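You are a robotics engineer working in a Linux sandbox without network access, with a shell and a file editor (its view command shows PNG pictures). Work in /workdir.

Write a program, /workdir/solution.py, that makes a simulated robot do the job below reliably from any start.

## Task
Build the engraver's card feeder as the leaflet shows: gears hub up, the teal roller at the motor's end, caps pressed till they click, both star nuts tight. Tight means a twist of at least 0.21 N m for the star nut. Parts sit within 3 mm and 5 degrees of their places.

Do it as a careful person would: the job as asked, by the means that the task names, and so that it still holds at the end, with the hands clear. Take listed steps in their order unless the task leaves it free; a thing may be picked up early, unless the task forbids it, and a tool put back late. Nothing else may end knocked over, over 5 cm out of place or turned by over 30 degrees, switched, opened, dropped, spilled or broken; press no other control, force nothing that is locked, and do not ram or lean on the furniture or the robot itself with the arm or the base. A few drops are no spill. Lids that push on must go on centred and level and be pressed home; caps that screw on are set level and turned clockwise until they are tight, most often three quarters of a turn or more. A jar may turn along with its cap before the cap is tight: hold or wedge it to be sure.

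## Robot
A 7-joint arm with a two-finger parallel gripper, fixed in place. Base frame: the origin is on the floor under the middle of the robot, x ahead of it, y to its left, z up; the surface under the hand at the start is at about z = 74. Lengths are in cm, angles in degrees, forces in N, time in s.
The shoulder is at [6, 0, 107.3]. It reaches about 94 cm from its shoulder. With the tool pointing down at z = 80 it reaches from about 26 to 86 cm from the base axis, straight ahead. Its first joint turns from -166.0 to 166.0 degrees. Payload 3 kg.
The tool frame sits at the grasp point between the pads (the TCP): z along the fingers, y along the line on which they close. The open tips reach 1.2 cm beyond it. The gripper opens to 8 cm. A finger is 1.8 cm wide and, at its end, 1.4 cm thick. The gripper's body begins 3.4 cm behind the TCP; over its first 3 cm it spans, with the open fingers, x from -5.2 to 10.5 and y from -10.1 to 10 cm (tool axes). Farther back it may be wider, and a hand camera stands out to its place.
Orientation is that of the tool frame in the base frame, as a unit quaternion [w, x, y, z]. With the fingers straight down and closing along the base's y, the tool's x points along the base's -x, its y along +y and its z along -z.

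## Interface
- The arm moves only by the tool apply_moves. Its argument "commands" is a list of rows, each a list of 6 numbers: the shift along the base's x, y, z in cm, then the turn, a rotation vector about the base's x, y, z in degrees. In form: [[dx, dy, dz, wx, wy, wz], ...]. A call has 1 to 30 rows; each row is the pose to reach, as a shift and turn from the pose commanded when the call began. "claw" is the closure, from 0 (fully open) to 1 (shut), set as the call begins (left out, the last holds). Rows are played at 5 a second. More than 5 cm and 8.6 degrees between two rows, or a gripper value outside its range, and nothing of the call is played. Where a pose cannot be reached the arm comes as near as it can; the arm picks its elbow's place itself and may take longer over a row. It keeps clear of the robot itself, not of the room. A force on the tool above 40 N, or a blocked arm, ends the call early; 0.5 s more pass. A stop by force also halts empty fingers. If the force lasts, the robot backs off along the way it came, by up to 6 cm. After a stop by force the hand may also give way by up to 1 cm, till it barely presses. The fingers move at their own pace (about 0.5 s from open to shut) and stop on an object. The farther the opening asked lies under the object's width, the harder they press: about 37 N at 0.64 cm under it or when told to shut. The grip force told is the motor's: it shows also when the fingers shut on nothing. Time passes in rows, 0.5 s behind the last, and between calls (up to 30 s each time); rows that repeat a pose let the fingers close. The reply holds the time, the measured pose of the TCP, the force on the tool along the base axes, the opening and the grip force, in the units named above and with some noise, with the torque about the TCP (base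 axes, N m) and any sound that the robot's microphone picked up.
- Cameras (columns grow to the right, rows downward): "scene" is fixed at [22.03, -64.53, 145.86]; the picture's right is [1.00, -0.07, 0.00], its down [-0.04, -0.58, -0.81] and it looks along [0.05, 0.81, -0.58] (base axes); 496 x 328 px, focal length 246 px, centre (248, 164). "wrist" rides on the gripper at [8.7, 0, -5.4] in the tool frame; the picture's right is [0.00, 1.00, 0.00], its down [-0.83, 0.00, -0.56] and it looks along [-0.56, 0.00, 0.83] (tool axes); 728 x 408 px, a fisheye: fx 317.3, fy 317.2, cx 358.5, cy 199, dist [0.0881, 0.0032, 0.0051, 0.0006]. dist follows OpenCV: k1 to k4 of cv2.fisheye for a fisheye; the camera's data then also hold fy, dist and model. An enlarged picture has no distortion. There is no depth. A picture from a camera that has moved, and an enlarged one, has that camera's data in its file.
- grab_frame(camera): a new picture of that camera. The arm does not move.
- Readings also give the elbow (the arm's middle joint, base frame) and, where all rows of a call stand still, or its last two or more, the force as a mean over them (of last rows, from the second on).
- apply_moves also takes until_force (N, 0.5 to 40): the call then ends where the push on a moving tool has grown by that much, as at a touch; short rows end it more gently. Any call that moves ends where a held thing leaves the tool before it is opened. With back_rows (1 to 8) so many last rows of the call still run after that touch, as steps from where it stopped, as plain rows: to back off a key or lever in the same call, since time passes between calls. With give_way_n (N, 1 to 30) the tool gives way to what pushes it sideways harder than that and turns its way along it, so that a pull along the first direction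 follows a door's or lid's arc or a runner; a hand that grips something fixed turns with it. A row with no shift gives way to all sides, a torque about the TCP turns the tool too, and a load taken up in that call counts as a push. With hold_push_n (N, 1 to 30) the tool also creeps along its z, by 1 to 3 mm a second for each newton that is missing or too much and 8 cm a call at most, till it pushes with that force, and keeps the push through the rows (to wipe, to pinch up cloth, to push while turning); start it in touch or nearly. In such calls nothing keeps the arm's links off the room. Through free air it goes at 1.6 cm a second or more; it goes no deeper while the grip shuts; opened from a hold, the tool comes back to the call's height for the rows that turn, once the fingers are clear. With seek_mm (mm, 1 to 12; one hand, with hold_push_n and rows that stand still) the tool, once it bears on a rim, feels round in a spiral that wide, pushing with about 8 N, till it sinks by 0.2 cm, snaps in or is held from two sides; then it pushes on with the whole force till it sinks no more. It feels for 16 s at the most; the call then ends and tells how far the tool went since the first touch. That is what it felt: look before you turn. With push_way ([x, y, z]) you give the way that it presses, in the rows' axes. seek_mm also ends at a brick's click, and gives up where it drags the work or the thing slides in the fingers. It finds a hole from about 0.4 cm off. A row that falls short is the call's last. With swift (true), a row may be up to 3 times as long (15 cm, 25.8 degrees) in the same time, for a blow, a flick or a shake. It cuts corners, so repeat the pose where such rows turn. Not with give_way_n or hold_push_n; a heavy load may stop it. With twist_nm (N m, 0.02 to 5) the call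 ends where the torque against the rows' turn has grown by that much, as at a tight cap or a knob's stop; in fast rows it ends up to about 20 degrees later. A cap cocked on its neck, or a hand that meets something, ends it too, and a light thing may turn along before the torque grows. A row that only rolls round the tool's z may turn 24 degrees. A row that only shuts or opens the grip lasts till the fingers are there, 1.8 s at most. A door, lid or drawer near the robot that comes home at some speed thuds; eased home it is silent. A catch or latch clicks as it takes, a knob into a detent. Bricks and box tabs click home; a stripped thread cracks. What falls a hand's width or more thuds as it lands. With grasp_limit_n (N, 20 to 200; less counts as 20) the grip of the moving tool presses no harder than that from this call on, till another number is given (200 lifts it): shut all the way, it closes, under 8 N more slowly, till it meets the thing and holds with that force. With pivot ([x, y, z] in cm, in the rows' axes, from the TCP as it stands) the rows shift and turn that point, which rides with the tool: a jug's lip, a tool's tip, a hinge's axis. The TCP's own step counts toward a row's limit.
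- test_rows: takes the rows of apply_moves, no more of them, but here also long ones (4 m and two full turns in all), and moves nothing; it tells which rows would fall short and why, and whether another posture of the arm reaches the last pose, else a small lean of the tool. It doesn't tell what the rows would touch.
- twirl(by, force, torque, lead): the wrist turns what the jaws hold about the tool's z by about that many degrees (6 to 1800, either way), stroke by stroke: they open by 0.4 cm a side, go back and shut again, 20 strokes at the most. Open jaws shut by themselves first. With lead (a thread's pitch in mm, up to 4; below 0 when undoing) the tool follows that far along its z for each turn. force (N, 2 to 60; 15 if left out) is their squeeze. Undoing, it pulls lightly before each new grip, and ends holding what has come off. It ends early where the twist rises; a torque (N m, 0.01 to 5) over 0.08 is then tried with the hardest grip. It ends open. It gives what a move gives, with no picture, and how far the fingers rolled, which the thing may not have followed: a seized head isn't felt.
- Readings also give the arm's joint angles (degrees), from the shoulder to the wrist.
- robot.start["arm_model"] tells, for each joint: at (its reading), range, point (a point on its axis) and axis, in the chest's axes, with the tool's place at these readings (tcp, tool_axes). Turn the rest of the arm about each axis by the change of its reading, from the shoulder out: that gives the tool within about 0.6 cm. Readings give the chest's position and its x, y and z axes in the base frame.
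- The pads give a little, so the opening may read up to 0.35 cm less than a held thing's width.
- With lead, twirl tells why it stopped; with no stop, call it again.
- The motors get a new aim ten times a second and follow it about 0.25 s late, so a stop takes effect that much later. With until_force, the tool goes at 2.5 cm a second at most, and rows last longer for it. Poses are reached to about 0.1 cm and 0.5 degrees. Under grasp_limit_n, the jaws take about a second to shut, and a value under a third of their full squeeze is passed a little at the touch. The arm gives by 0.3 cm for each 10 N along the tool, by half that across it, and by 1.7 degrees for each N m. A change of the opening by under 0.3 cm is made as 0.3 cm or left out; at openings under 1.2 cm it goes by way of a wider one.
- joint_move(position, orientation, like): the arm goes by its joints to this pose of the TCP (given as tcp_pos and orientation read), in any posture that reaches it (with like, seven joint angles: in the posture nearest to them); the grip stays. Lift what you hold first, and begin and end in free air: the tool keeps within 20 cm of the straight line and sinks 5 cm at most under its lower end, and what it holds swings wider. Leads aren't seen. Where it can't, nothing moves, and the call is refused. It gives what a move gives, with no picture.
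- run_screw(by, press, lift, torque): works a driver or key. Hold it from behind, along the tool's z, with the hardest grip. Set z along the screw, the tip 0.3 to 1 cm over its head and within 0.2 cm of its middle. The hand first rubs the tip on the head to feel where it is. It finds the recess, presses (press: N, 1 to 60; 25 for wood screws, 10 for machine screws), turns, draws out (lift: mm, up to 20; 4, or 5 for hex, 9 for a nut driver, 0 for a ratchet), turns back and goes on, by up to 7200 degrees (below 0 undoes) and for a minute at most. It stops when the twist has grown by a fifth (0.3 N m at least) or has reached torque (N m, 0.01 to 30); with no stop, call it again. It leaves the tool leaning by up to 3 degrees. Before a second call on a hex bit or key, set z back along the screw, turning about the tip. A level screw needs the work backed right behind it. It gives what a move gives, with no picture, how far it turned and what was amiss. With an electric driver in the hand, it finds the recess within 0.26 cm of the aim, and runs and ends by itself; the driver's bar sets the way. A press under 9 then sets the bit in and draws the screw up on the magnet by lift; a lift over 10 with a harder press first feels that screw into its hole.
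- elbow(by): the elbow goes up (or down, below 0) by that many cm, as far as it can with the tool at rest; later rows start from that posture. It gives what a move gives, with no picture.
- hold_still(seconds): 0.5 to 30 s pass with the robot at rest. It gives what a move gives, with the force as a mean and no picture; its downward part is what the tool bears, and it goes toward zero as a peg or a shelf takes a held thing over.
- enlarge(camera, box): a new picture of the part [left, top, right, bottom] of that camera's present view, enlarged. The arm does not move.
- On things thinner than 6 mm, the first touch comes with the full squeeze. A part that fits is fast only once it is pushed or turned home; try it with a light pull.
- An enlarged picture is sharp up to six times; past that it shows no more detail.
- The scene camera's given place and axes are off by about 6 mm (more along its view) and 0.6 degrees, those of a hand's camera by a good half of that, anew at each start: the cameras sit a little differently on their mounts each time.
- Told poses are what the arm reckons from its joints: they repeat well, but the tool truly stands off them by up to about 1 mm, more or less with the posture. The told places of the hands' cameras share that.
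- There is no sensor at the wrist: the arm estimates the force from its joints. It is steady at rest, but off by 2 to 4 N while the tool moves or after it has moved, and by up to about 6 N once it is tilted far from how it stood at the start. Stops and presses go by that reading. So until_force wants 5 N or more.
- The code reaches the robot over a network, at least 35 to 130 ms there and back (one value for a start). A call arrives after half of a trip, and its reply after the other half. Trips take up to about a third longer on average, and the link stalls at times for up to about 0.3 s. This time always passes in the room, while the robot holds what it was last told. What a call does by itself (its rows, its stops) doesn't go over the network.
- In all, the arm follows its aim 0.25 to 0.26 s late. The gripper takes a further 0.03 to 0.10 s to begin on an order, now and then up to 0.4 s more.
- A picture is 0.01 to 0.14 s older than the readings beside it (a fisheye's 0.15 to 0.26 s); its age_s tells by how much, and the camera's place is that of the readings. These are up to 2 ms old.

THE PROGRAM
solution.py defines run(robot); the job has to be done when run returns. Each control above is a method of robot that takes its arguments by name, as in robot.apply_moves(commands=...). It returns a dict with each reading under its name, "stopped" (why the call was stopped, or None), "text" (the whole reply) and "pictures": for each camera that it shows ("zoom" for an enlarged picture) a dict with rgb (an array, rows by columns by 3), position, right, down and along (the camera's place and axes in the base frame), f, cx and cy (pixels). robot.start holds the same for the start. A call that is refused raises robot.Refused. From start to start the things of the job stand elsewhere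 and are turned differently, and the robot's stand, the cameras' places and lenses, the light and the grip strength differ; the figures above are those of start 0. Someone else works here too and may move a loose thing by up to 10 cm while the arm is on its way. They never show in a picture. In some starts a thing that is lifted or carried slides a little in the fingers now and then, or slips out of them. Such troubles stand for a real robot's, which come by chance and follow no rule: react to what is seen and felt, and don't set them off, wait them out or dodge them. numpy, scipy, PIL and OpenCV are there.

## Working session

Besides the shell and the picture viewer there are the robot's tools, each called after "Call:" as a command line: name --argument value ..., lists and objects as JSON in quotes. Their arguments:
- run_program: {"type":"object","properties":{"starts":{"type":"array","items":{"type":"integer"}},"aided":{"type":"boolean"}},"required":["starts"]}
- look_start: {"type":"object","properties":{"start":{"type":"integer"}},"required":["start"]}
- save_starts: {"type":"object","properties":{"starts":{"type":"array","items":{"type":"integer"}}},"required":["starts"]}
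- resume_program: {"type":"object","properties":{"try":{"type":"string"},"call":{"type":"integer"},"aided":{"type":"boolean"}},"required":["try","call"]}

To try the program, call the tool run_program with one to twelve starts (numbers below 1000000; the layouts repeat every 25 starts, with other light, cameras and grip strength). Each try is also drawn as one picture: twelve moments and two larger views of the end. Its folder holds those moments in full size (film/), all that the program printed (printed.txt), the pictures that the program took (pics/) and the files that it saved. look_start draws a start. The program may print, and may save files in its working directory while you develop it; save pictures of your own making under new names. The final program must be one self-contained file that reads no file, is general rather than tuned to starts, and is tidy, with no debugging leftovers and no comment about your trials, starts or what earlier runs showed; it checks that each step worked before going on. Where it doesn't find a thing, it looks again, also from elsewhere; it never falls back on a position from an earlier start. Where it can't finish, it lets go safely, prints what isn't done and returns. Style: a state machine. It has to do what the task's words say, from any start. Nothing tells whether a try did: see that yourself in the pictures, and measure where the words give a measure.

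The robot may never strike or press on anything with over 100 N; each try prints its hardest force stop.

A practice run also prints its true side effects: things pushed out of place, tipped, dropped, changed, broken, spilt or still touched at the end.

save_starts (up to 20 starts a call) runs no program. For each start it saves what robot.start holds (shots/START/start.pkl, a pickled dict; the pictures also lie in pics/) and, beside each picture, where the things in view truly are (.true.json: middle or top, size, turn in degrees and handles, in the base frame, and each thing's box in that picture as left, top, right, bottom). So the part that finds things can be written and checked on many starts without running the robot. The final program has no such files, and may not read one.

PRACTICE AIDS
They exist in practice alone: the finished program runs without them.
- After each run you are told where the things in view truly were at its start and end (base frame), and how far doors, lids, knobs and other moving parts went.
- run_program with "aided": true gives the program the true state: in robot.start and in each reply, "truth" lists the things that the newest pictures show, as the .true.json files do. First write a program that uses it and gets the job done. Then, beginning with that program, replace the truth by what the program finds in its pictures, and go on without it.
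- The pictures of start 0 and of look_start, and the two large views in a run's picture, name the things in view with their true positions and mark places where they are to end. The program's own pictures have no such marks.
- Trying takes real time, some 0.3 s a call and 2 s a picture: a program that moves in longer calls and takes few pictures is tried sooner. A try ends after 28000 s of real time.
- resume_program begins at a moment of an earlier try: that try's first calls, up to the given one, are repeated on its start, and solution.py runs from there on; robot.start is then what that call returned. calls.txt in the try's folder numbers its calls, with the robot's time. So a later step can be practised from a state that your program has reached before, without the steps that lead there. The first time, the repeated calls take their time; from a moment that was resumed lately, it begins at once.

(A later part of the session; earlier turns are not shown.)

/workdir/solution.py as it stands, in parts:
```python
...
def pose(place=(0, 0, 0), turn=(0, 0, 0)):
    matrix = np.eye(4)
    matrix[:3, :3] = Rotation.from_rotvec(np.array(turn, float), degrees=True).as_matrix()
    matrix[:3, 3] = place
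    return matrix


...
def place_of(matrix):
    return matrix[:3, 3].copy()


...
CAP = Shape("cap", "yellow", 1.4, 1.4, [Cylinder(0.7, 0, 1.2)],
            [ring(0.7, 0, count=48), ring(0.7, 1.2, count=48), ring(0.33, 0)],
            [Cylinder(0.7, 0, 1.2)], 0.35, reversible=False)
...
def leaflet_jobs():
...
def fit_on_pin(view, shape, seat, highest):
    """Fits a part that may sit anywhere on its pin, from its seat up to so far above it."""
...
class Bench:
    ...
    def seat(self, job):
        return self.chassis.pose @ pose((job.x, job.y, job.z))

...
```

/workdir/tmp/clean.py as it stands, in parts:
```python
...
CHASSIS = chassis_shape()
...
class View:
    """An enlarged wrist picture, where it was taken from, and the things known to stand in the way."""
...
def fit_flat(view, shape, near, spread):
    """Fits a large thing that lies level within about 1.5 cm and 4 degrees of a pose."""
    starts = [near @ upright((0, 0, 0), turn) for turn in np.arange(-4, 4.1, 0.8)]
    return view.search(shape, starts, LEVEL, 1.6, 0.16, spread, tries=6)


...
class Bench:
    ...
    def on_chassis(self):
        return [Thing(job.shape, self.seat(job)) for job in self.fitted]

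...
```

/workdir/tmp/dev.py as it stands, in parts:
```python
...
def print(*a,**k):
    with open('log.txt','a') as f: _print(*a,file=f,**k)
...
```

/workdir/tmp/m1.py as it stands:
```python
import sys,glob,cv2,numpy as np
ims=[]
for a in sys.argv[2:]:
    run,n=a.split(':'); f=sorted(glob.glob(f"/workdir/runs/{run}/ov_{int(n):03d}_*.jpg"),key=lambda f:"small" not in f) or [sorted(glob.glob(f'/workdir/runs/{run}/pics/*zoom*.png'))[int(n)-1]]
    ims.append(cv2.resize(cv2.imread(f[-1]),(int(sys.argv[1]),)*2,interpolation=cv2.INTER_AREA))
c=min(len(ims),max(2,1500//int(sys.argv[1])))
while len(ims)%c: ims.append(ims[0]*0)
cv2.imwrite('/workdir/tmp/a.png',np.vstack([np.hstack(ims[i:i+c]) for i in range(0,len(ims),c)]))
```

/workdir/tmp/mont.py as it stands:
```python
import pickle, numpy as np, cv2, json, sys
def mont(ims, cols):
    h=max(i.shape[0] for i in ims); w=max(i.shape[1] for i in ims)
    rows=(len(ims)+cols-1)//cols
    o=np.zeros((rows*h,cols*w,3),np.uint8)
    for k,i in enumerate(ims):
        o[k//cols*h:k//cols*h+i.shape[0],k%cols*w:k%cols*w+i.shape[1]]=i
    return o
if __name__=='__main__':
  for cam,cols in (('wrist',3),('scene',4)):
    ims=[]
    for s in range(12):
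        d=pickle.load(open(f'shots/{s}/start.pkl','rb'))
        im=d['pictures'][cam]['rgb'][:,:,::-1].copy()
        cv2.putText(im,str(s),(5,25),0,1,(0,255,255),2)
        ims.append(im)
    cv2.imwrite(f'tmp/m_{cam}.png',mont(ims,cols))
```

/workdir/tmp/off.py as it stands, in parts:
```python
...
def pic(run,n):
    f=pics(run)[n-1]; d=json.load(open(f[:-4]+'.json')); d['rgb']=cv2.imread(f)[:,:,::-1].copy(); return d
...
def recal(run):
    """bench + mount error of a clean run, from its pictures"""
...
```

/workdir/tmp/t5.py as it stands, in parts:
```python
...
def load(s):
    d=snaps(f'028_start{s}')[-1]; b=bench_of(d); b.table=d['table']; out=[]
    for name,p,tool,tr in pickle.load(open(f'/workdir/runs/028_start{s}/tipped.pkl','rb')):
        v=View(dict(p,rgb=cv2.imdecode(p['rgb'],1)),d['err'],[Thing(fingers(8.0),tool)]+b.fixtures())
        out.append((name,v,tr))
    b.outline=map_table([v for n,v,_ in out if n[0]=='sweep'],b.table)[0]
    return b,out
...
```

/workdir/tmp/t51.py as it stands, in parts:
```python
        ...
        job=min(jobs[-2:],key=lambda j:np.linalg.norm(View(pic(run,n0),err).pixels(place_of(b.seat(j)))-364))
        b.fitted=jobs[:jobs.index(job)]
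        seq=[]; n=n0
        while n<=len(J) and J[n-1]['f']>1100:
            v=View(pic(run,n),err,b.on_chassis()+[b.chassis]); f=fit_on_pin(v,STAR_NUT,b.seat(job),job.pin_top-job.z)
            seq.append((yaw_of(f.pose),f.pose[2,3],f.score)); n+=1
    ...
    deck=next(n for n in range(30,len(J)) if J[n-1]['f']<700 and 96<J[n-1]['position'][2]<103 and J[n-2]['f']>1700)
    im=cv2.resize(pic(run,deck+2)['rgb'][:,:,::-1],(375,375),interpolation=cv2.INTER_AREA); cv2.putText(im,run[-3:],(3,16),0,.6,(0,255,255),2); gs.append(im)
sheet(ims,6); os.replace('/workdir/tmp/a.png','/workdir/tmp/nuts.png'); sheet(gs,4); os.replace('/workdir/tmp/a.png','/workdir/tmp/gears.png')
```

Call:
run_program --starts '[212,213,214,215,216,217,218,220,221,222,223,224]'

```text
start 212: the program ran to its end; ended at 1101 s after 535 calls; force stops 0; side effects: none; picture: runs/047_start212/film.png
truly, at the start (base frame, cm): feeder chassis middle [64.1, -14.5, 78.1], turned 61.0 degrees; feeder deck middle [71.4, 9.9, 75.7], turned -107.0 degrees; bearing bar middle [78.8, 7.5, 75.8], turned -107.0 degrees; drive gear middle [47.2, -0.8, 74.6], turned -37.0 degrees; drive roller middle [47.1, -22.5, 75.1], turned -58.0 degrees; cleaning roller middle [53.4, -38.0, 75.1], turned -96.0 degrees; drive gear middle [60.7, 9.6, 74.6], turned -129.0 degrees; drive roller middle [43.4, -39.2, 75.1], turned -101.0 degrees; pinch roller middle [50.0, -56.1, 75.1], turned -135.0 degrees; drive gear middle [64.3, 23.8, 74.6], turned -98.0 degrees; drive roller middle [41.1, -48.4, 75.1], turned -16.0 degrees; pinch roller middle [56.6, -31.1, 75.1], turned -25.0 degrees; idler gear middle [56.0, 0.9, 74.6], turned 163.0 degrees; spacer sleeve middle [37.8, -28.9, 75.2],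 turned 5.0 degrees; idler gear middle [55.3, 9.2, 74.6], turned 177.0 degrees; spacer sleeve middle [62.3, -37.3, 75.2], turned -103.0 degrees
truly, at the end (base frame, cm): feeder chassis middle [64.1, -14.5, 78.1], turned 61.0 degrees; feeder deck middle [65.8, -15.4, 77.2], turned 61.0 degrees; bearing bar middle [64.7, -14.8, 80.3], turned -119.0 degrees; drive gear middle [62.0, -19.7, 76.0], turned -67.0 degrees; drive roller middle [61.9, -19.7, 78.6], turned -57.0 degrees; cleaning roller middle [64.2, -21.0, 78.6], turned -120.0 degrees; drive gear middle [64.7, -14.8, 76.0], turned -169.0 degrees; drive roller middle [64.7, -14.8, 78.6], turned -81.0 degrees; pinch roller middle [69.7, -11.2, 78.6], turned -150.0 degrees; drive gear middle [67.4, -9.9, 76.0], turned -148.0 degrees; drive roller middle [67.4, -9.9, 78.6], turned 15.0 degrees; pinch roller middle [66.9, -16.1, 78.6], turned -60.0 degrees; spacer sleeve middle [69.1, -7.0, 78.7], turned 41.0 degrees; spacer sleeve middle [60.3, -22.7, 78.7], turned -77.0 degrees; shaft cap middle [64.2, -21.0, 80.5], turned -61.0 degrees; shaft cap middle [67.0, -16.1, 80.5], turned -123.0 degrees
The card feeder is built.

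start 213: the program ran to its end; ended at 1121 s after 558 calls; force stops 0; side effects: none; picture: runs/047_start213/film.png
truly, at the start (base frame, cm): feeder chassis middle [46.3, 32.0, 78.1], turned -147.0 degrees; feeder deck middle [35.8, 54.1, 75.7], turned -43.0 degrees; bearing bar middle [41.2, 59.8, 75.8], turned -43.0 degrees; drive gear middle [29.6, 45.7, 74.6], turned -102.0 degrees; drive roller middle [45.0, 10.8, 75.1], turned -34.0 degrees; cleaning roller middle [55.8, 11.0, 75.1], turned 168.0 degrees; drive gear middle [22.0, 48.6, 74.6], turned -100.0 degrees; drive roller middle [50.5, 17.0, 75.1], turned -29.0 degrees; pinch roller middle [63.1, 21.5, 75.1], turned -62.0 degrees; drive gear middle [20.3, 62.2, 74.6], turned -103.0 degrees; drive roller middle [54.7, 0.3, 75.1], turned -19.0 degrees; pinch roller middle [58.1, 15.3, 75.1], turned 76.0 degrees; idler gear middle [22.7, 37.9, 74.6], turned -79.0 degrees; spacer sleeve middle [75.1, 17.2, 75.2], turned -19.0 degrees; idler gear middle [12.1, 48.4, 74.6], turned -67.0 degrees; spacer sleeve middle [61.5, 4.7, 75.2], turned 131.0 degrees
truly, at the end (base frame, cm): feeder chassis middle [46.2, 32.1, 78.1], turned -147.0 degrees; feeder deck middle [45.1, 33.7, 77.2], turned -147.0 degrees; bearing bar middle [45.8, 32.6, 80.3], turned -147.0 degrees; drive roller middle [45.9, 32.6, 78.6], turned -1.0 degrees; cleaning roller middle [49.1, 37.9, 78.6], turned -124.0 degrees; drive roller middle [50.6, 35.7, 78.6], turned -6.0 degrees; pinch roller middle [44.5, 34.8, 78.6], turned -4.0 degrees; drive roller middle [41.2, 29.6, 78.6], turned 24.0 degrees; pinch roller middle [39.8, 31.7, 78.6], turned 134.0 degrees; spacer sleeve middle [38.3, 27.7, 78.7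], turned -11.0 degrees; shaft cap middle [49.1, 37.9, 80.5], turned 31.0 degrees; shaft cap middle [44.4, 34.8, 80.5], turned -64.0 degrees; shaft cap middle [39.7, 31.8, 80.5], turned 15.0 degrees; star nut middle [53.4, 37.5, 81.5], turned -63.0 degrees; star nut middle [38.3, 27.7, 81.5], turned 179.0 degrees; deck rest middle [37.8, 56.2, 74.7], turned -43.0 degrees
The card feeder is built.

start 214: the program ran to its end; ended at 1109 s after 562 calls; force stops 0; side effects: none; picture: runs/047_start214/film.png
truly, at the start (base frame, cm): feeder chassis middle [29.1, 43.3, 78.1], turned 13.0 degrees; feeder deck middle [5.2, 71.2, 75.7], turned -38.0 degrees; bearing bar middle [10.0, 77.4, 75.8], turned -38.0 degrees; drive gear middle [15.3, 53.8, 74.6], turned 14.0 degrees; drive roller middle [38.2, 23.1, 75.1], turned 38.0 degrees; cleaning roller middle [44.5, 35.6, 75.1], turned -21.0 degrees; drive gear middle [0.4, 60.1, 74.6], turned -6.0 degrees; drive roller middle [40.1, 28.2, 75.1], turned -17.0 degrees; pinch roller middle [57.3, 32.3, 75.1], turned 85.0 degrees; drive gear middle [-7.1, 61.3, 74.6], turned -136.0 degrees; drive roller middle [51.1, 27.0, 75.1], turned -116.0 degrees; pinch roller middle [45.6, 39.9, 75.1], turned 118.0 degrees; idler gear middle [9.2, 50.0, 74.6], turned 113.0 degrees; spacer sleeve middle [41.4, 54.0, 75.2], turned -170.0 degrees; idler gear middle [6.3, 55.0, 74.6], turned -34.0 degrees; spacer sleeve middle [70.4, 30.4, 75.2], turned 5.0 degrees
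truly, at the end (base frame, cm): feeder chassis middle [29.1, 43.2, 78.1], turned 13.0 degrees; feeder deck middle [29.6, 41.3, 77.2], turned 13.0 degrees; bearing bar middle [29.3, 42.6, 80.3], turned -167.0 degrees; drive roller middle [29.3, 42.6, 78.6], turned 60.0 degrees; cleaning roller middle [24.4, 38.8, 78.6], turned 2.0 degrees; drive roller middle [23.8, 41.3, 78.6], turned 46.0 degrees; pinch roller middle [35.3, 41.3, 78.6], turned 113.0 degrees; drive roller middle [34.7, 43.8, 78.6], turned -123.0 degrees; pinch roller middle [29.9, 40.0, 78.6], turned 96.0 degrees; shaft cap middle [24.4, 38.7, 80.5], turned -29.0 degrees; shaft cap middle [29.8, 40.0, 80.5], turned -11.0 degrees; shaft cap middle [35.3, 41.2, 80.5], turned -30.0 degrees; star nut middle [20.5, 40.5, 81.5], turned -36.0 degrees; star nut middle [38.0, 44.5, 81.5], turned -52.0 degrees; leaflet middle [43.6, 72.4, 87.3], turned -33.0 degrees
The card feeder is built.

start 215: the program ran to its end; ended at 1130 s after 560 calls; force stops 0; side effects: none; picture: runs/047_start215/film.png
truly, at the start (base frame, cm): feeder chassis middle [50.4, 38.5, 78.1], turned -150.0 degrees; feeder deck middle [36.4, 64.5, 75.7], turned -51.0 degrees; bearing bar middle [42.5, 69.4, 75.8], turned -51.0 degrees; drive gear middle [37.1, 47.8, 74.6], turned -132.0 degrees; drive roller middle [43.8, 13.3, 75.1], turned 132.0 degrees; cleaning roller middle [55.1, 25.3, 75.1], turned -86.0 degrees; drive gear middle [24.3, 51.2, 74.6], turned -176.0 degrees; drive roller middle [50.5, 6.8, 75.1], turned 166.0 degrees; pinch roller middle [63.1, 0.3, 75.1], turned -129.0 degrees; drive gear middle [21.9, 44.7, 74.6], turned -73.0 degrees; drive roller middle [70.7, -1.2,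 75.1], turned -145.0 degrees; pinch roller middle [45.4, 22.1, 75.1], turned -98.0 degrees; idler gear middle [29.6, 47.8, 74.6], turned 15.0 degrees; spacer sleeve middle [29.2, 33.8, 75.2], turned 37.0 degrees; idler gear middle [26.8, 63.8, 74.6], turned 37.0 degrees; spacer sleeve middle [61.7, 21.7, 75.2], turned -38.0 degrees
truly, at the end (base frame, cm): feeder chassis middle [50.3, 38.4, 78.1], turned -150.0 degrees; feeder deck middle [49.3, 40.1, 77.2], turned -150.0 degrees; bearing bar middle [50.0, 39.0, 80.3], turned -150.0 degrees; drive roller middle [54.9, 41.8, 78.6], turned 153.0 degrees; cleaning roller middle [53.5, 44.0, 78.6], turned -21.0 degrees; drive roller middle [50.0, 39.0, 78.6], turned -169.0 degrees; pinch roller middle [43.9, 38.5, 78.6], turned -54.0 degrees; drive roller middle [45.2, 36.2, 78.6], turned -105.0 degrees; pinch roller middle [48.7, 41.2, 78.6], turned -48.0 degrees; spacer sleeve middle [42.2, 34.5, 78.7], turned 2.0 degrees; shaft cap middle [53.5, 44.1, 80.5], turned 64.0 degrees; shaft cap middle [48.7, 41.3, 80.5], turned -32.0 degrees; shaft cap middle [43.8, 38.5, 80.5], turned 162.0 degrees; star nut middle [57.8, 43.5, 81.5], turned -121.0 degrees; star nut middle [42.2, 34.5, 81.5], turned -121.0 degrees; leaflet middle [71.9, 50.1, 87.3], turned -56.0 degrees
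The card feeder is built.

start 216: the program ran to its end; ended at 1090 s after 551 calls; force stops 0; side effects: none; picture: runs/047_start216/film.png
truly, at the start (base frame, cm): feeder chassis middle [47.5, 40.8, 78.1], turned -106.0 degrees; feeder deck middle [39.2, 67.6, 75.7], turned -58.0 degrees; bearing bar middle [45.8, 71.8, 75.8], turned -58.0 degrees; drive gear middle [39.6, 54.3, 74.6], turned -47.0 degrees; drive roller middle [46.4, 18.7, 75.1], turned -43.0 degrees; cleaning roller middle [65.8, 29.8, 75.1], turned -9.0 degrees; drive gear middle [34.9, 58.6, 74.6], turned -49.0 degrees; drive roller middle [48.9, 14.7, 75.1], turned -55.0 degrees; pinch roller middle [73.8, 18.0, 75.1], turned -173.0 degrees; drive gear middle [22.9, 56.6, 74.6], turned -127.0 degrees; drive roller middle [55.9, 6.8, 75.1], turned 109.0 degrees; pinch roller middle [57.3, 25.0, 75.1], turned -101.0 degrees; idler gear middle [29.9, 50.2, 74.6], turned -98.0 degrees; spacer sleeve middle [59.1, 14.0, 75.2], turned 30.0 degrees; idler gear middle [19.9, 66.1, 74.6], turned 155.0 degrees; spacer sleeve middle [55.2, 57.2, 75.2], turned -105.0 degrees
truly, at the end (base frame, cm): feeder chassis middle [47.5, 40.7, 78.1], turned -106.0 degrees; feeder deck middle [45.6, 41.3, 77.2], turned -106.0 degrees; bearing bar middle [46.8, 41.0, 80.3], turned -106.0 degrees; drive roller middle [48.4, 46.3, 78.6], turned -108.0 degrees; cleaning roller middle [45.9, 47.0, 78.6], turned 81.0 degrees; drive roller middle [46.8, 40.9, 78.6], turned 9.0 degrees; pinch roller middle [42.8, 36.3, 78.6], turned -65.0 degrees; drive roller middle [45.3, 35.5, 78.6], turned -178.0 degrees; pinch roller middle [44.3, 41.7, 78.6], turned -10.0 degrees; spacer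 sleeve middle [44.3, 32.3, 78.7], turned 56.0 degrees; spacer sleeve middle [49.3, 49.5, 78.7], turned -25.0 degrees; shaft cap middle [45.9, 47.0, 80.5], turned 21.0 degrees; shaft cap middle [44.3, 41.6, 80.5], turned 1.0 degrees; shaft cap middle [42.7, 36.3, 80.5], turned -164.0 degrees; star nut middle [49.3, 49.6, 81.5], turned -113.0 degrees; star nut middle [44.3, 32.3, 81.5], turned 176.0 degrees
The card feeder is built.

start 217: the program ran to its end; ended at 1080 s after 537 calls; force stops 0; side effects: none; picture: runs/047_start217/film.png
truly, at the start (base frame, cm): feeder chassis middle [50.5, 24.7, 78.1], turned 128.0 degrees; feeder deck middle [40.5, 53.5, 75.7], turned -56.0 degrees; bearing bar middle [47.0, 57.9, 75.8], turned -56.0 degrees; drive gear middle [33.3, 23.2, 74.6], turned -131.0 degrees; drive roller middle [44.2, 11.5, 75.1], turned 22.0 degrees; cleaning roller middle [65.3, 2.6, 75.1], turned -79.0 degrees; drive gear middle [28.8, 30.5, 74.6], turned -29.0 degrees; drive roller middle [55.8, -1.1, 75.1], turned -28.0 degrees; pinch roller middle [77.0, 4.9, 75.1], turned -76.0 degrees; drive gear middle [30.9, 53.2, 74.6], turned 97.0 degrees; drive roller middle [63.3, -4.6, 75.1], turned 156.0 degrees; pinch roller middle [59.6, 3.2, 75.1], turned -13.0 degrees; idler gear middle [36.5, 35.1, 74.6], turned -178.0 degrees; spacer sleeve middle [83.2, 10.0, 75.2], turned 131.0 degrees; idler gear middle [24.2, 48.7, 74.6], turned 114.0 degrees; spacer sleeve middle [80.3, -5.2, 75.2], turned 42.0 degrees
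truly, at the end (base frame, cm): feeder chassis middle [50.4, 24.6, 78.1], turned 128.0 degrees; feeder deck middle [51.9, 25.9, 77.2], turned 128.0 degrees; bearing bar middle [51.0, 25.1, 80.3], turned -52.0 degrees; drive gear middle [54.4, 20.7, 76.0], turned -133.0 degrees; drive roller middle [54.4, 20.6, 78.6], turned 39.0 degrees; cleaning roller middle [56.4, 22.2, 78.6], turned -81.0 degrees; drive gear middle [51.0, 25.0, 76.0], turned -51.0 degrees; drive roller middle [50.9, 25.0, 78.6], turned -1.0 degrees; pinch roller middle [49.5, 31.1, 78.6], turned -73.0 degrees; drive gear middle [47.5, 29.5, 76.0], turned 86.0 degrees; drive roller middle [47.5, 29.5, 78.6], turned -155.0 degrees; pinch roller middle [53.0, 26.7, 78.6], turned -10.0 degrees; spacer sleeve middle [56.5, 18.0, 78.7], turned 154.0 degrees; idler gear middle [49.2, 27.3, 76.0], turned 132.0 degrees; spacer sleeve middle [45.4, 32.1, 78.7], turned 116.0 degrees; shaft cap middle [56.5, 22.3, 80.5], turned -28.0 degrees
The card feeder is built.

start 218: the program ran to its end; ended at 1147 s after 548 calls; force stops 0; side effects: none; picture: runs/047_start218/film.png
truly, at the start (base frame, cm): feeder chassis middle [30.9, 48.7, 78.1], turned -116.0 degrees; feeder deck middle [9.9, 68.6, 75.7], turned -32.0 degrees; bearing bar middle [14.1, 75.2, 75.8], turned -32.0 degrees; drive gear middle [25.5, 62.3, 74.6], turned -132.0 degrees; drive roller middle [23.6, 33.7, 75.1], turned -15.0 degrees; cleaning roller middle [60.7, 40.2, 75.1], turned -15.0 degrees; drive gear middle [11.1, 57.8, 74.6], turned 12.0 degrees; drive roller middle [46.3, 27.2, 75.1], turned 67.0 degrees; pinch roller middle [50.8, 31.8, 75.1], turned -88.0 degrees; drive gear middle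 [4.6, 53.4, 74.6], turned 47.0 degrees; drive roller middle [63.1, 22.6, 75.1], turned 153.0 degrees; pinch roller middle [44.9, 38.3, 75.1], turned 37.0 degrees; idler gear middle [15.3, 51.4, 74.6], turned 149.0 degrees; spacer sleeve middle [29.2, 31.3, 75.2], turned -108.0 degrees; idler gear middle [4.3, 59.8, 74.6], turned -144.0 degrees; spacer sleeve middle [37.5, 61.7, 75.2], turned 58.0 degrees
truly, at the end (base frame, cm): feeder chassis middle [30.9, 48.7, 78.1], turned -116.0 degrees; feeder deck middle [29.2, 49.5, 77.2], turned -116.0 degrees; bearing bar middle [30.3, 48.9, 80.3], turned -117.0 degrees; drive roller middle [32.8, 54.0, 78.6], turned -2.0 degrees; cleaning roller middle [30.5, 55.1, 78.6], turned 14.0 degrees; drive roller middle [30.4, 49.0, 78.6], turned 106.0 degrees; pinch roller middle [25.5, 45.1, 78.6], turned -10.0 degrees; drive roller middle [27.9, 43.9, 78.6], turned -154.0 degrees; pinch roller middle [28.0, 50.1, 78.6], turned 110.0 degrees; spacer sleeve middle [26.3, 40.9, 78.7], turned -114.0 degrees; shaft cap middle [30.5, 55.1, 80.5], turned -26.0 degrees; shaft cap middle [28.0, 50.1, 80.5], turned -58.0 degrees; shaft cap middle [25.5, 45.1, 80.5], turned -56.0 degrees; star nut middle [26.3, 40.9, 81.5], turned -41.0 degrees; star nut middle [34.3, 57.0, 81.5], turned -38.0 degrees; leaflet middle [48.8, 70.5, 87.3], turned -31.0 degrees
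The card feeder is built.

start 220: the program ran to its end; ended at 1113 s after 564 calls; force stops 0; side effects: none; picture: runs/047_start220/film.png
truly, at the start (base frame, cm): feeder chassis middle [42.0, 52.6, 78.1], turned 70.0 degrees; feeder deck middle [25.4, 72.0, 75.7], turned -39.0 degrees; bearing bar middle [30.3, 78.1, 75.8], turned -39.0 degrees; drive gear middle [30.0, 59.0, 74.6], turned -5.0 degrees; drive roller middle [44.3, 27.7, 75.1], turned -58.0 degrees; cleaning roller middle [57.1, 35.9, 75.1], turned -150.0 degrees; drive gear middle [16.4, 58.5, 74.6], turned 41.0 degrees; drive roller middle [56.6, 25.6, 75.1], turned 86.0 degrees; pinch roller middle [66.1, 21.7, 75.1], turned -117.0 degrees; drive gear middle [20.2, 64.2, 74.6], turned -21.0 degrees; drive roller middle [58.7, 19.5, 75.1], turned -35.0 degrees; pinch roller middle [55.2, 40.8, 75.1], turned -165.0 degrees; idler gear middle [23.3, 47.5, 74.6], turned 23.0 degrees; spacer sleeve middle [51.6, 32.4, 75.2], turned -117.0 degrees; idler gear middle [25.3, 54.3, 74.6], turned 93.0 degrees; spacer sleeve middle [84.4, 20.1, 75.2], turned -92.0 degrees
truly, at the end (base frame, cm): feeder chassis middle [41.8, 52.5, 78.1], turned 69.0 degrees; feeder deck middle [43.7, 51.9, 77.2], turned 70.0 degrees; bearing bar middle [42.5, 52.4, 80.3], turned -110.0 degrees; drive gear middle [40.5, 47.1, 76.0], turned -96.0 degrees; drive roller middle [40.5, 47.1, 78.6], turned -119.0 degrees; cleaning roller middle [43.0, 46.2, 78.6], turned -67.0 degrees; drive gear middle [44.5, 57.5, 76.0], turned 41.0 degrees; drive roller middle [42.5, 52.3, 78.6], turned 135.0 degrees; pinch roller middle [46.9, 56.7, 78.6], turned -22.0 degrees; drive gear middle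 [42.5, 52.3, 76.0], turned -22.0 degrees; drive roller middle [44.5, 57.6, 78.6], turned 21.0 degrees; pinch roller middle [44.9, 51.4, 78.6], turned -86.0 degrees; spacer sleeve middle [45.7, 60.8, 78.7], turned -106.0 degrees; spacer sleeve middle [39.3, 43.9, 78.7], turned -38.0 degrees; shaft cap middle [43.0, 46.1, 80.5], turned 38.0 degrees; shaft cap middle [44.9, 51.4, 80.5], turned -60.0 degrees
The card feeder is built.

start 221: the program ran to its end; ended at 1104 s after 540 calls; force stops 0; side effects: none; picture: runs/047_start221/film.png
truly, at the start (base frame, cm): feeder chassis middle [37.9, 33.8, 78.1], turned 168.0 degrees; feeder deck middle [21.6, 65.6, 75.7], turned -29.0 degrees; bearing bar middle [25.3, 72.4, 75.8], turned -29.0 degrees; drive gear middle [25.6, 50.1, 74.6], turned -54.0 degrees; drive roller middle [57.4, 22.0, 75.1], turned 152.0 degrees; cleaning roller middle [61.4, 36.4, 75.1], turned -21.0 degrees; drive gear middle [16.3, 46.6, 74.6], turned -55.0 degrees; drive roller middle [46.8, 18.8, 75.1], turned -39.0 degrees; pinch roller middle [52.5, 16.3, 75.1], turned 68.0 degrees; drive gear middle [13.9, 56.9, 74.6], turned -33.0 degrees; drive roller middle [55.4, 10.5, 75.1], turned -87.0 degrees; pinch roller middle [56.9, 29.6, 75.1], turned -62.0 degrees; idler gear middle [21.4, 43.8, 74.6], turned -5.0 degrees; spacer sleeve middle [37.4, 57.6, 75.2], turned -84.0 degrees; spacer sleeve middle [75.7, 37.7, 75.2], turned -75.0 degrees; shaft cap middle [65.7, 34.4, 74.7], turned 84.0 degrees
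truly, at the end (base frame, cm): feeder chassis middle [37.8, 33.7, 78.1], turned 168.0 degrees; feeder deck middle [38.3, 35.6, 77.2], turned 168.0 degrees; bearing bar middle [38.0, 34.4, 80.3], turned -12.0 degrees; drive roller middle [37.9, 34.4, 78.6], turned 179.0 degrees; cleaning roller middle [44.0, 35.8, 78.6], turned 42.0 degrees; drive gear middle [38.0, 34.4, 76.0], turned -112.0 degrees; drive roller middle [43.4, 33.2, 78.6], turned 20.0 degrees; pinch roller middle [33.0, 38.1, 78.6], turned 91.0 degrees; drive gear middle [32.5, 35.6, 76.0], turned -35.0 degrees; drive roller middle [32.5, 35.5, 78.6], turned -19.0 degrees; pinch roller middle [38.4, 37.0, 78.6], turned -20.0 degrees; idler gear middle [35.2, 35.0, 76.0], turned 155.0 degrees; spacer sleeve middle [29.1, 36.3, 78.7], turned -7.0 degrees; shaft cap middle [33.0, 38.1, 80.5], turned 113.0 degrees; shaft cap middle [38.5, 37.0, 80.5], turned -11.0 degrees; shaft cap middle [44.0, 35.8, 80.5], turned 32.0 degrees
The card feeder is built.

start 222: the program ran to its end; ended at 1185 s after 575 calls; force stops 0; side effects: none; picture: runs/047_start222/film.png
truly, at the start (base frame, cm): feeder chassis middle [35.9, 53.6, 78.1], turned -76.0 degrees; feeder deck middle [26.2, 79.4, 75.7], turned -55.0 degrees; bearing bar middle [32.6, 83.9, 75.8], turned -55.0 degrees; drive gear middle [20.7, 62.7, 74.6], turned -57.0 degrees; drive roller middle [39.4, 34.6, 75.1], turned 82.0 degrees; cleaning roller middle [46.4, 41.0, 75.1], turned -1.0 degrees; drive gear middle [18.3, 69.7, 74.6], turned -45.0 degrees; drive roller middle [49.3, 30.2, 75.1], turned -50.0 degrees; pinch roller middle [53.1, 11.1, 75.1], turned 79.0 degrees; drive gear middle [12.7, 73.9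, 74.6], turned -81.0 degrees; drive roller middle [58.6, 30.3, 75.1], turned 67.0 degrees; pinch roller middle [54.1, 52.4, 75.1], turned 33.0 degrees; idler gear middle [20.7, 49.1, 74.6], turned 145.0 degrees; spacer sleeve middle [46.1, 16.5, 75.2], turned 84.0 degrees; idler gear middle [11.9, 60.1, 74.6], turned 130.0 degrees; spacer sleeve middle [41.6, 27.8, 75.2], turned -77.0 degrees
truly, at the end (base frame, cm): feeder chassis middle [35.8, 53.6, 78.1], turned -76.0 degrees; feeder deck middle [34.0, 53.2, 77.2], turned -76.0 degrees; bearing bar middle [35.1, 53.4, 80.3], turned 104.0 degrees; drive roller middle [33.8, 58.9, 78.6], turned 43.0 degrees; cleaning roller middle [31.3, 58.2, 78.6], turned 83.0 degrees; drive roller middle [35.2, 53.5, 78.6], turned -77.0 degrees; pinch roller middle [34.1, 47.4, 78.6], turned 48.0 degrees; drive roller middle [36.6, 48.0, 78.6], turned 52.0 degrees; pinch roller middle [32.7, 52.8, 78.6], turned -18.0 degrees; spacer sleeve middle [37.4, 44.7, 78.7], turned 118.0 degrees; spacer sleeve middle [33.0, 62.2, 78.7], turned -52.0 degrees; shaft cap middle [31.3, 58.2, 80.5], turned 89.0 degrees; shaft cap middle [34.0, 47.4, 80.5], turned 172.0 degrees; shaft cap middle [32.7, 52.8, 80.5], turned -57.0 degrees; star nut middle [32.9, 62.2, 81.5], turned 81.0 degrees; star nut middle [37.4, 44.7, 81.5], turned -168.0 degrees
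The card feeder is built.

start 223: the program ran to its end; ended at 1152 s after 561 calls; force stops 0; side effects: none; picture: runs/047_start223/film.png
truly, at the start (base frame, cm): feeder chassis middle [50.6, 48.2, 78.1], turned -47.0 degrees; feeder deck middle [31.5, 65.1, 75.7], turned -48.0 degrees; bearing bar middle [37.3, 70.3, 75.8], turned -48.0 degrees; drive gear middle [36.7, 44.8, 74.6], turned 24.0 degrees; drive roller middle [63.0, 28.3, 75.1], turned -134.0 degrees; cleaning roller middle [50.4, 18.9, 75.1], turned -10.0 degrees; drive gear middle [24.2, 56.5, 74.6], turned -61.0 degrees; drive roller middle [57.8, 15.8, 75.1], turned 23.0 degrees; pinch roller middle [65.3, 14.3, 75.1], turned 150.0 degrees; drive gear middle [11.6, 52.5, 74.6], turned -70.0 degrees; drive roller middle [59.5, 7.9, 75.1], turned -152.0 degrees; pinch roller middle [58.3, 34.1, 75.1], turned 100.0 degrees; idler gear middle [30.8, 37.9, 74.6], turned -40.0 degrees; spacer sleeve middle [46.7, 31.8, 75.2], turned 5.0 degrees; idler gear middle [19.4, 46.8, 74.6], turned -148.0 degrees; spacer sleeve middle [82.0, 11.5, 75.2], turned -136.0 degrees
truly, at the end (base frame, cm): feeder chassis middle [50.5, 48.2, 78.1], turned -47.0 degrees; feeder deck middle [49.1, 46.9, 77.2], turned -47.0 degrees; bearing bar middle [50.0, 47.7, 80.3], turned -47.0 degrees; drive roller middle [46.2, 51.8, 78.6], turned -120.0 degrees; cleaning roller middle [44.3, 50.1, 78.6], turned -27.0 degrees; drive roller middle [50.0, 47.8, 78.6], turned 46.0 degrees; pinch roller middle [52.0, 41.9, 78.6], turned 144.0 degrees; drive roller middle [53.8, 43.7, 78.6], turned -118.0 degrees; pinch roller middle [48.1, 46.0, 78.6], turned 58.0 degrees; spacer sleeve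 middle [43.8, 54.3, 78.7], turned 40.0 degrees; spacer sleeve middle [56.1, 41.2, 78.7], turned -78.0 degrees; shaft cap middle [44.3, 50.0, 80.5], turned 41.0 degrees; shaft cap middle [51.9, 41.9, 80.5], turned -61.0 degrees; shaft cap middle [48.1, 46.0, 80.5], turned 98.0 degrees; star nut middle [43.8, 54.3, 81.5], turned -167.0 degrees; star nut middle [56.2, 41.2, 81.5], turned 114.0 degrees
The card feeder is built.

start 224: the program ran to its end; ended at 1056 s after 532 calls; force stops 0; side effects: none; picture: runs/047_start224/film.png
truly, at the start (base frame, cm): feeder chassis middle [52.8, 43.1, 78.1], turned -177.0 degrees; feeder deck middle [35.1, 67.4, 75.7], turned -51.0 degrees; bearing bar middle [41.1, 72.3, 75.8], turned -51.0 degrees; drive gear middle [37.2, 34.9, 74.6], turned -74.0 degrees; drive roller middle [41.6, 24.5, 75.1], turned 21.0 degrees; cleaning roller middle [52.7, 23.0, 75.1], turned -32.0 degrees; drive gear middle [28.9, 50.3, 74.6], turned -69.0 degrees; drive roller middle [62.8, 12.8, 75.1], turned 130.0 degrees; pinch roller middle [66.4, 23.3, 75.1], turned 102.0 degrees; drive gear middle [22.6, 56.2, 74.6], turned -43.0 degrees; drive roller middle [61.3, 1.8, 75.1], turned -165.0 degrees; pinch roller middle [62.3, 20.9, 75.1], turned 105.0 degrees; idler gear middle [34.4, 51.9, 74.6], turned -102.0 degrees; spacer sleeve middle [53.7, 17.2, 75.2], turned -176.0 degrees; idler gear middle [19.4, 68.1, 74.6], turned -133.0 degrees; spacer sleeve middle [84.0, 22.3, 75.2], turned -133.0 degrees
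truly, at the end (base frame, cm): feeder chassis middle [52.6, 43.0, 78.1], turned -178.0 degrees; feeder deck middle [52.5, 44.9, 77.2], turned -178.0 degrees; bearing bar middle [52.5, 43.7, 80.3], turned 3.0 degrees; drive gear middle [58.2, 44.0, 76.0], turned -31.0 degrees; drive roller middle [58.2, 43.9, 78.6], turned 74.0 degrees; cleaning roller middle [58.1, 46.5, 78.6], turned -12.0 degrees; drive gear middle [52.6, 43.7, 76.0], turned -71.0 degrees; drive roller middle [52.6, 43.7, 78.6], turned 162.0 degrees; pinch roller middle [46.9, 46.0, 78.6], turned 130.0 degrees; drive gear middle [47.0, 43.4, 76.0], turned -101.0 degrees; drive roller middle [47.0, 43.4, 78.6], turned -152.0 degrees; pinch roller middle [52.5, 46.3, 78.6], turned 134.0 degrees; spacer sleeve middle [43.6, 43.3, 78.7], turned -134.0 degrees; shaft cap middle [58.1, 46.5, 80.5], turned -120.0 degrees; shaft cap middle [52.5, 46.3, 80.5], turned -158.0 degrees; shaft cap middle [46.9, 46.1, 80.5], turned -23.0 degrees
The card feeder is built.
```

```bash
cd /workdir/tmp
python3 - <<'E'
import glob,json,numpy as np
for d in sorted(glob.glob('/workdir/runs/047_*')):
    calls=[l.split() for l in open(d+'/calls.txt')]
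    idx=[i for i,c in enumerate(calls) if c[3]=='enlarge']
    J=[json.load(open(f)) for f in sorted(glob.glob(d+'/pics/*zoom*.json'))]
    for n,j in enumerate(J,1):
        if n>17 and j['position'][2]>103:
            t=[float(c[1]) for c in calls[idx[n-2]:idx[n-1]]]
            print(d[-3:],n,'prev z',round(J[n-2]['position'][2]),'f',round(J[n-2]['f']),np.round(np.diff(t),1).tolist())
E
python3 - <<'E'
s=open('t51.py').read()
s=s.replace("        b.fitted=jobs[:jobs.index(job)]\n","        b.fitted=jobs[:jobs.index(job)]\n        c=fit_flat(View(pic(run,n0-2),err,b.on_chassis()),CHASSIS,b.chassis.pose,(1,1,.05,.1,.1,3))\n        if c.score>.6: b.chassis.pose=c.pose\n")
s=s.replace("pic(run,deck+2)","pic(run,deck-3)")
open('t51.py','w').write(s)
E
timeout 560 python3 t51.py 047
```

```text
213 103 prev z 88 f 858 [1.4, 1.8, 1.5, 1.0, 2.5, 2.2, 1.0, 1.0, 1.0, 1.5, 1.1]
214 105 prev z 88 f 853 [2.1, 1.7, 0.9, 1.0, 2.2, 2.1, 1.0, 1.1, 0.9, 1.4, 1.0]
215 27 prev z 89 f 893 [1.0, 2.0, 1.1]
215 104 prev z 87 f 809 [1.6, 1.8, 1.0, 1.0, 2.6, 2.2, 1.0, 1.0, 1.0, 2.1, 1.1]
218 96 prev z 89 f 904 [3.2, 1.8, 1.0, 1.0, 2.9, 1.2, 1.9, 1.1]
220 61 prev z 89 f 904 [1.8, 1.3, 1.1]
220 105 prev z 84 f 688 [5.8, 0.7, 1.8, 1.4, 1.0, 5.0, 1.4, 1.1, 1.8, 1.0]
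222 92 prev z 83 f 478 [1.2, 5.5, 2.6, 2.2, 1.0, 1.1, 1.1, 1.7, 1.1]
222 105 prev z 89 f 904 [1.4, 1.8, 1.6, 1.0, 1.8, 1.4, 2.1, 1.1]
223 20 prev z 89 f 892 [1.1, 1.4, 1.1]
223 105 prev z 88 f 857 [2.0, 1.8, 1.5, 1.1, 2.5, 2.2, 1.0, 0.9, 1.0, 1.5, 1.0]
212 z 80.70 fit 0.90 followed [13.1, 1.4] | z 80.71 fit 0.86 followed [12.6, 1.4]
213 z 80.72 fit 0.84 followed [16.0, 1.2] | z 80.70 fit 0.85 followed [9.4, 1.3]
214 z 80.69 fit 0.86 followed [18.1, 1.7] | z 80.69 fit 0.88 followed [10.7, 1.7]
215 z 80.68 fit 0.85 followed [9.2, 0.9] | z 80.69 fit 0.77 followed [10.0, 2.0]
216 z 80.71 fit 0.89 followed [14.4, 1.4] | z 80.68 fit 0.75 followed [14.5, 1.3]
217 z 80.70 fit 0.88 followed [12.7, 1.7] | z 80.68 fit 0.82 followed [15.4, 1.9]
218 z 80.70 fit 0.79 followed [17.6, 2.2] | z 80.68 fit 0.74 followed [12.6, 2.0]
220 z 80.67 fit 0.81 followed [19.0, 1.5] | z 80.69 fit 0.82 followed [13.6, 1.7]
221 z 80.70 fit 0.87 followed [14.6, 2.7] | z 80.67 fit 0.85 followed [16.1, 2.2]
222 z 80.69 fit 0.91 followed [16.5, 1.5] | z 80.70 fit 0.85 followed [12.7, 1.6]
223 z 80.69 fit 0.79 followed [14.5, 2.0] | z 80.70 fit 0.81 followed [15.4, 2.4]
224 z 80.69 fit 0.82 followed [16.4, 0.4] | z 80.73 fit 0.87 followed [14.3, 1.7]
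```

```bash
cd /workdir && python3 tmp/m1.py 250 047_start218:95 047_start218:96 047_start218:97 047_start220:104 047_start220:105 047_start220:106 047_start222:104 047_start222:105 047_start222:106 047_start215:26 047_start220:60 047_start223:19 && cp tmp/a.png tmp/slips047.png
cd tmp && cat > t53.py <<'E'
from off import *
import os
for d in sorted(glob.glob('/workdir/runs/04[67]_*')):
    run=os.path.basename(d)
    if run[-3:] not in ('207','210','212','217','220','213'): continue
    J=[json.load(open(f)) for f in sorted(glob.glob(d+'/pics/*zoom*.json'))]
    b,err=recal(run); jobs=leaflet_jobs(); out=[]
    ns=[n for n in range(60,len(J)-10) if 1340<J[n-1]['f']<1430 and 1340<J[n-2]['f']<1430]
    for job,n in zip(jobs[14:17],ns[-3:]):
        b.fitted=jobs[:jobs.index(job)]
        c=fit_flat(View(pic(run,n-3),err,b.on_chassis()),CHASSIS,b.chassis.pose,(1,1,.05,.1,.1,3))
        if c.score>.6: b.chassis.pose=c.pose
        fs=[fit_on_pin(View(pic(run,k),err,b.on_chassis()+[b.chassis]),CAP,b.seat(job),job.pin_top-job.z) for k in (n-1,n)]
        out.append(f"{fs[0].pose[2,3]:.2f}->{fs[1].pose[2,3]:.2f} ({fs[1].score:.2f})")
    print(run[-3:],len(ns),out,flush=True)
E
timeout 500 python3 t53.py; cd ..; md5sum solution.py runs/047_start224/solution.py; head -20 solution.py; grep -n "print(" solution.py; grep -n -i "#.*\(start [0-9]\|trial\|run [0-9]\|debug\|todo:\)" solution.py
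```

```text
207 3 ['79.85->79.69 (0.96)', '79.82->79.72 (0.97)', '79.85->79.69 (0.97)']
210 2 ['79.81->79.68 (1.00)', '79.80->79.68 (1.00)']
212 3 ['79.84->79.69 (1.00)', '79.84->79.70 (1.00)', '79.84->79.69 (0.97)']
213 3 ['79.84->79.72 (1.00)', '79.83->79.71 (0.99)', '79.83->79.70 (1.00)']
217 3 ['79.85->79.72 (0.99)', '79.85->79.72 (1.00)', '79.85->79.71 (0.97)']
220 3 ['79.87->79.72 (0.97)', '79.85->79.74 (0.97)', '79.84->79.71 (0.97)']
bfd664e75130a450cf36f313af0267e1  solution.py
bfd664e75130a450cf36f313af0267e1  runs/047_start224/solution.py
"""Builds the engraver's card feeder in the order of its leaflet.

All seeing is done with the wrist camera: colours tell roughly where things are, and models of the
parts fitted to the edges of enlarged pictures tell exactly. Lengths are in cm, angles in degrees.
"""
from collections import Counter
from contextlib import suppress
from dataclasses import dataclass, field, replace
from enum import Enum, auto
from functools import cached_property, lru_cache
from itertools import product

import cv2
import numpy as np
from scipy.optimize import least_squares
from scipy.spatial.transform import Rotation

TABLE_Z = 74.0
WORK_AREA = np.array([40.0, 20.0]), 75.0     # middle and half width

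1424:            print(f"Giving up: the step '{state.name.lower()}' keeps failing.")
1615:            print(f"Giving up: no {self.job.shape.name} is to be found where the hand can take it.")
1865:        print("Not done: " + ", ".join(map(str, self.todo)) + "." if self.todo else "The card feeder is built.")
```

View /workdir/tmp/slips047.png

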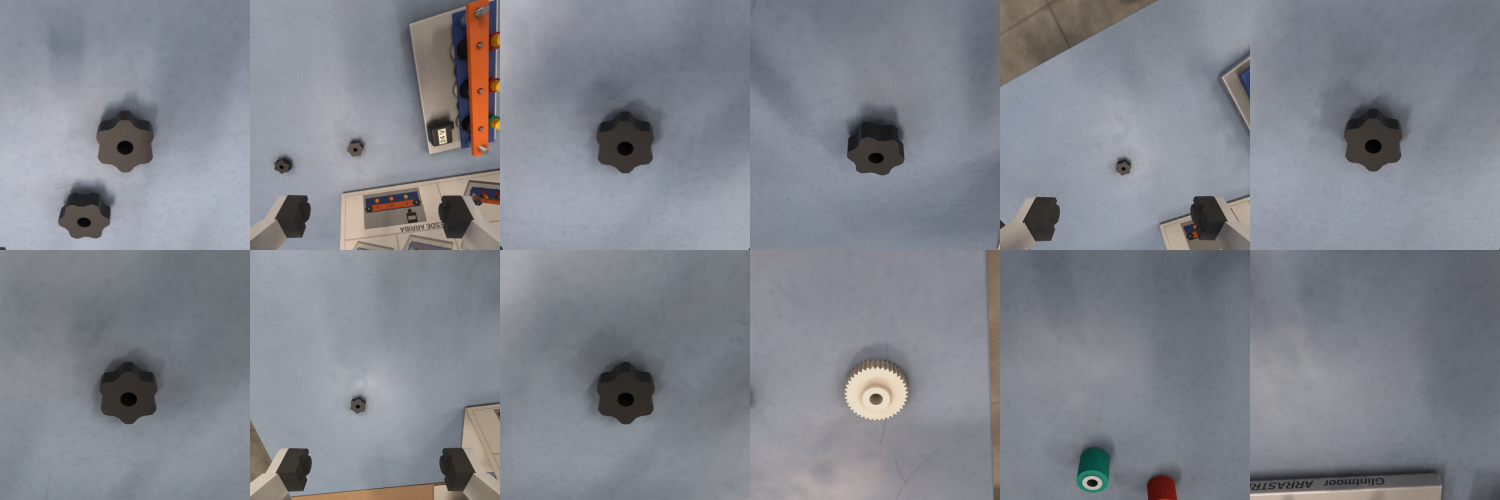

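View /workdir/tmp/gears.png

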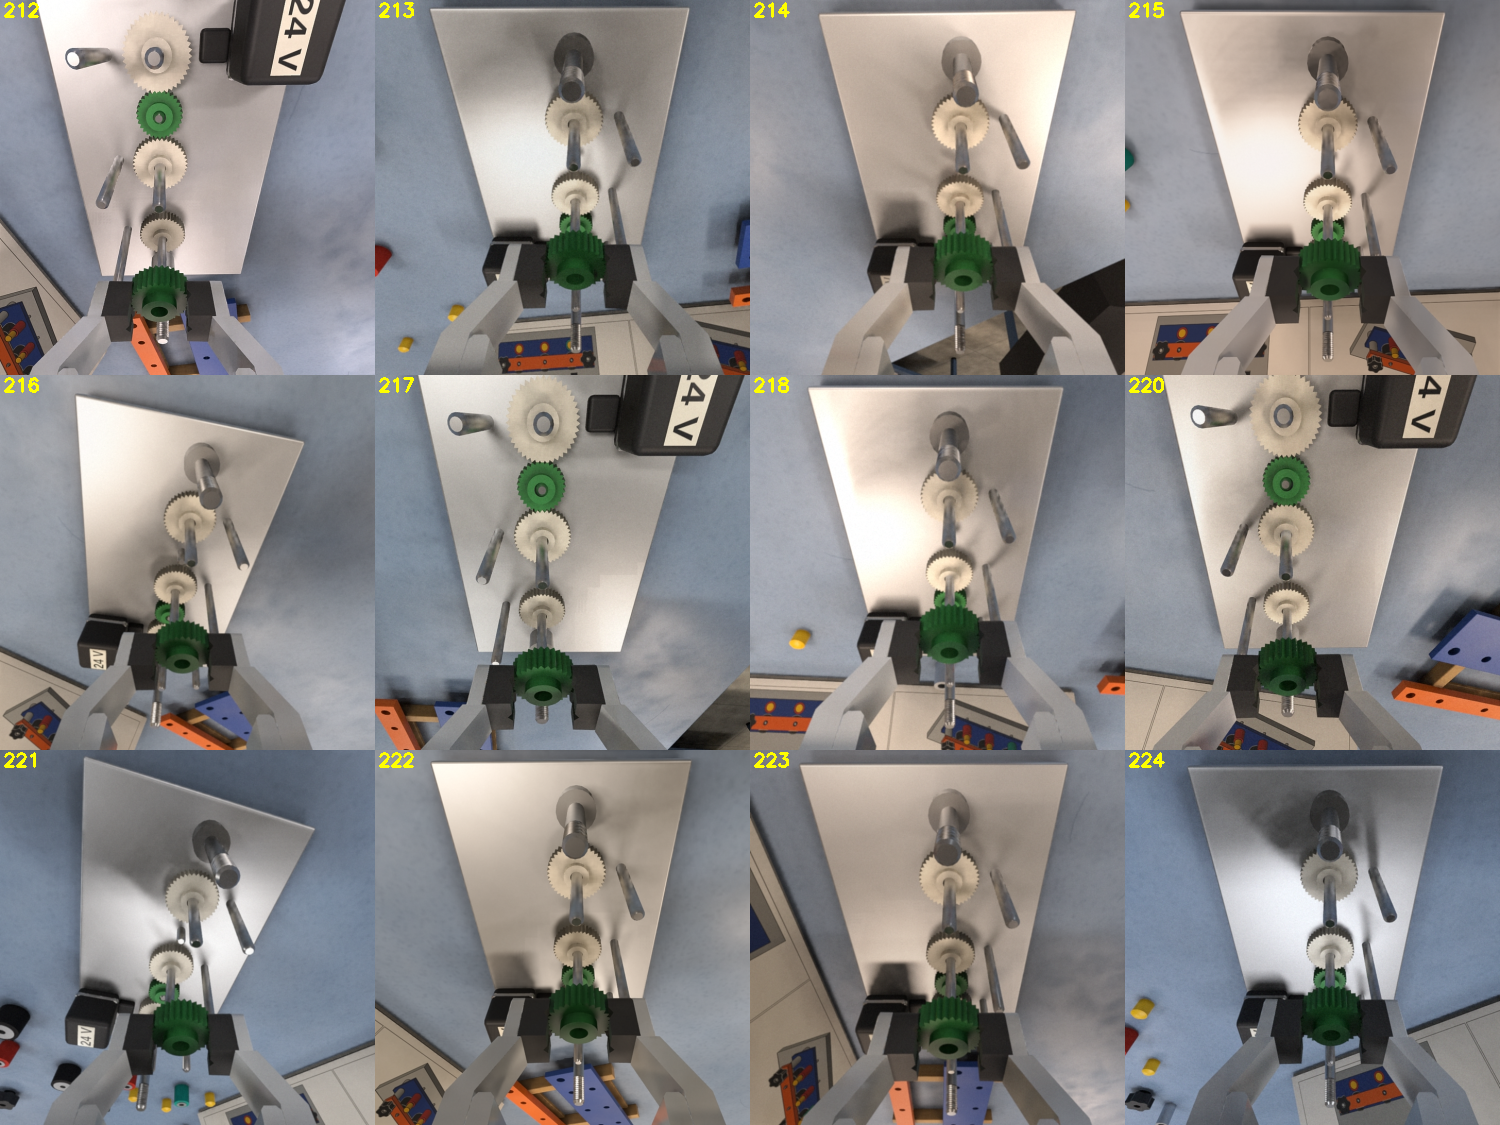

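```bash
cd /workdir/tmp; cat > t54.py <<'E'
from off import *
run='046_start210'; d='/workdir/runs/'+run
J=[json.load(open(f)) for f in sorted(glob.glob(d+'/pics/*zoom*.json'))]
print([(n,round(J[n-1]['f'])) for n in range(74,91)])
b,err=recal(run); jobs=leaflet_jobs(); job=jobs[16]; b.fitted=jobs[:16]
for k in (88,89):
    f=fit_on_pin(View(pic(run,k),err,b.on_chassis()+[b.chassis]),CAP,b.seat(job),job.pin_top-job.z); print(job,k,np.round(place_of(f.pose),2),round(f.score,2))
E
timeout 300 python3 t54.py; md5sum ../solution.py
```

```text
[(74, 1406), (75, 897), (76, 478), (77, 2147), (78, 1386), (79, 1387), (80, 897), (81, 425), (82, 2147), (83, 1387), (84, 1386), (85, 802), (86, 416), (87, 2136), (88, 1300), (89, 1386), (90, 529)]
cap at the far end 88 [46.36 47.67 79.82] 1.0
cap at the far end 89 [46.38 47.59 79.67] 1.0
bfd664e75130a450cf36f313af0267e1  ../solution.py
```

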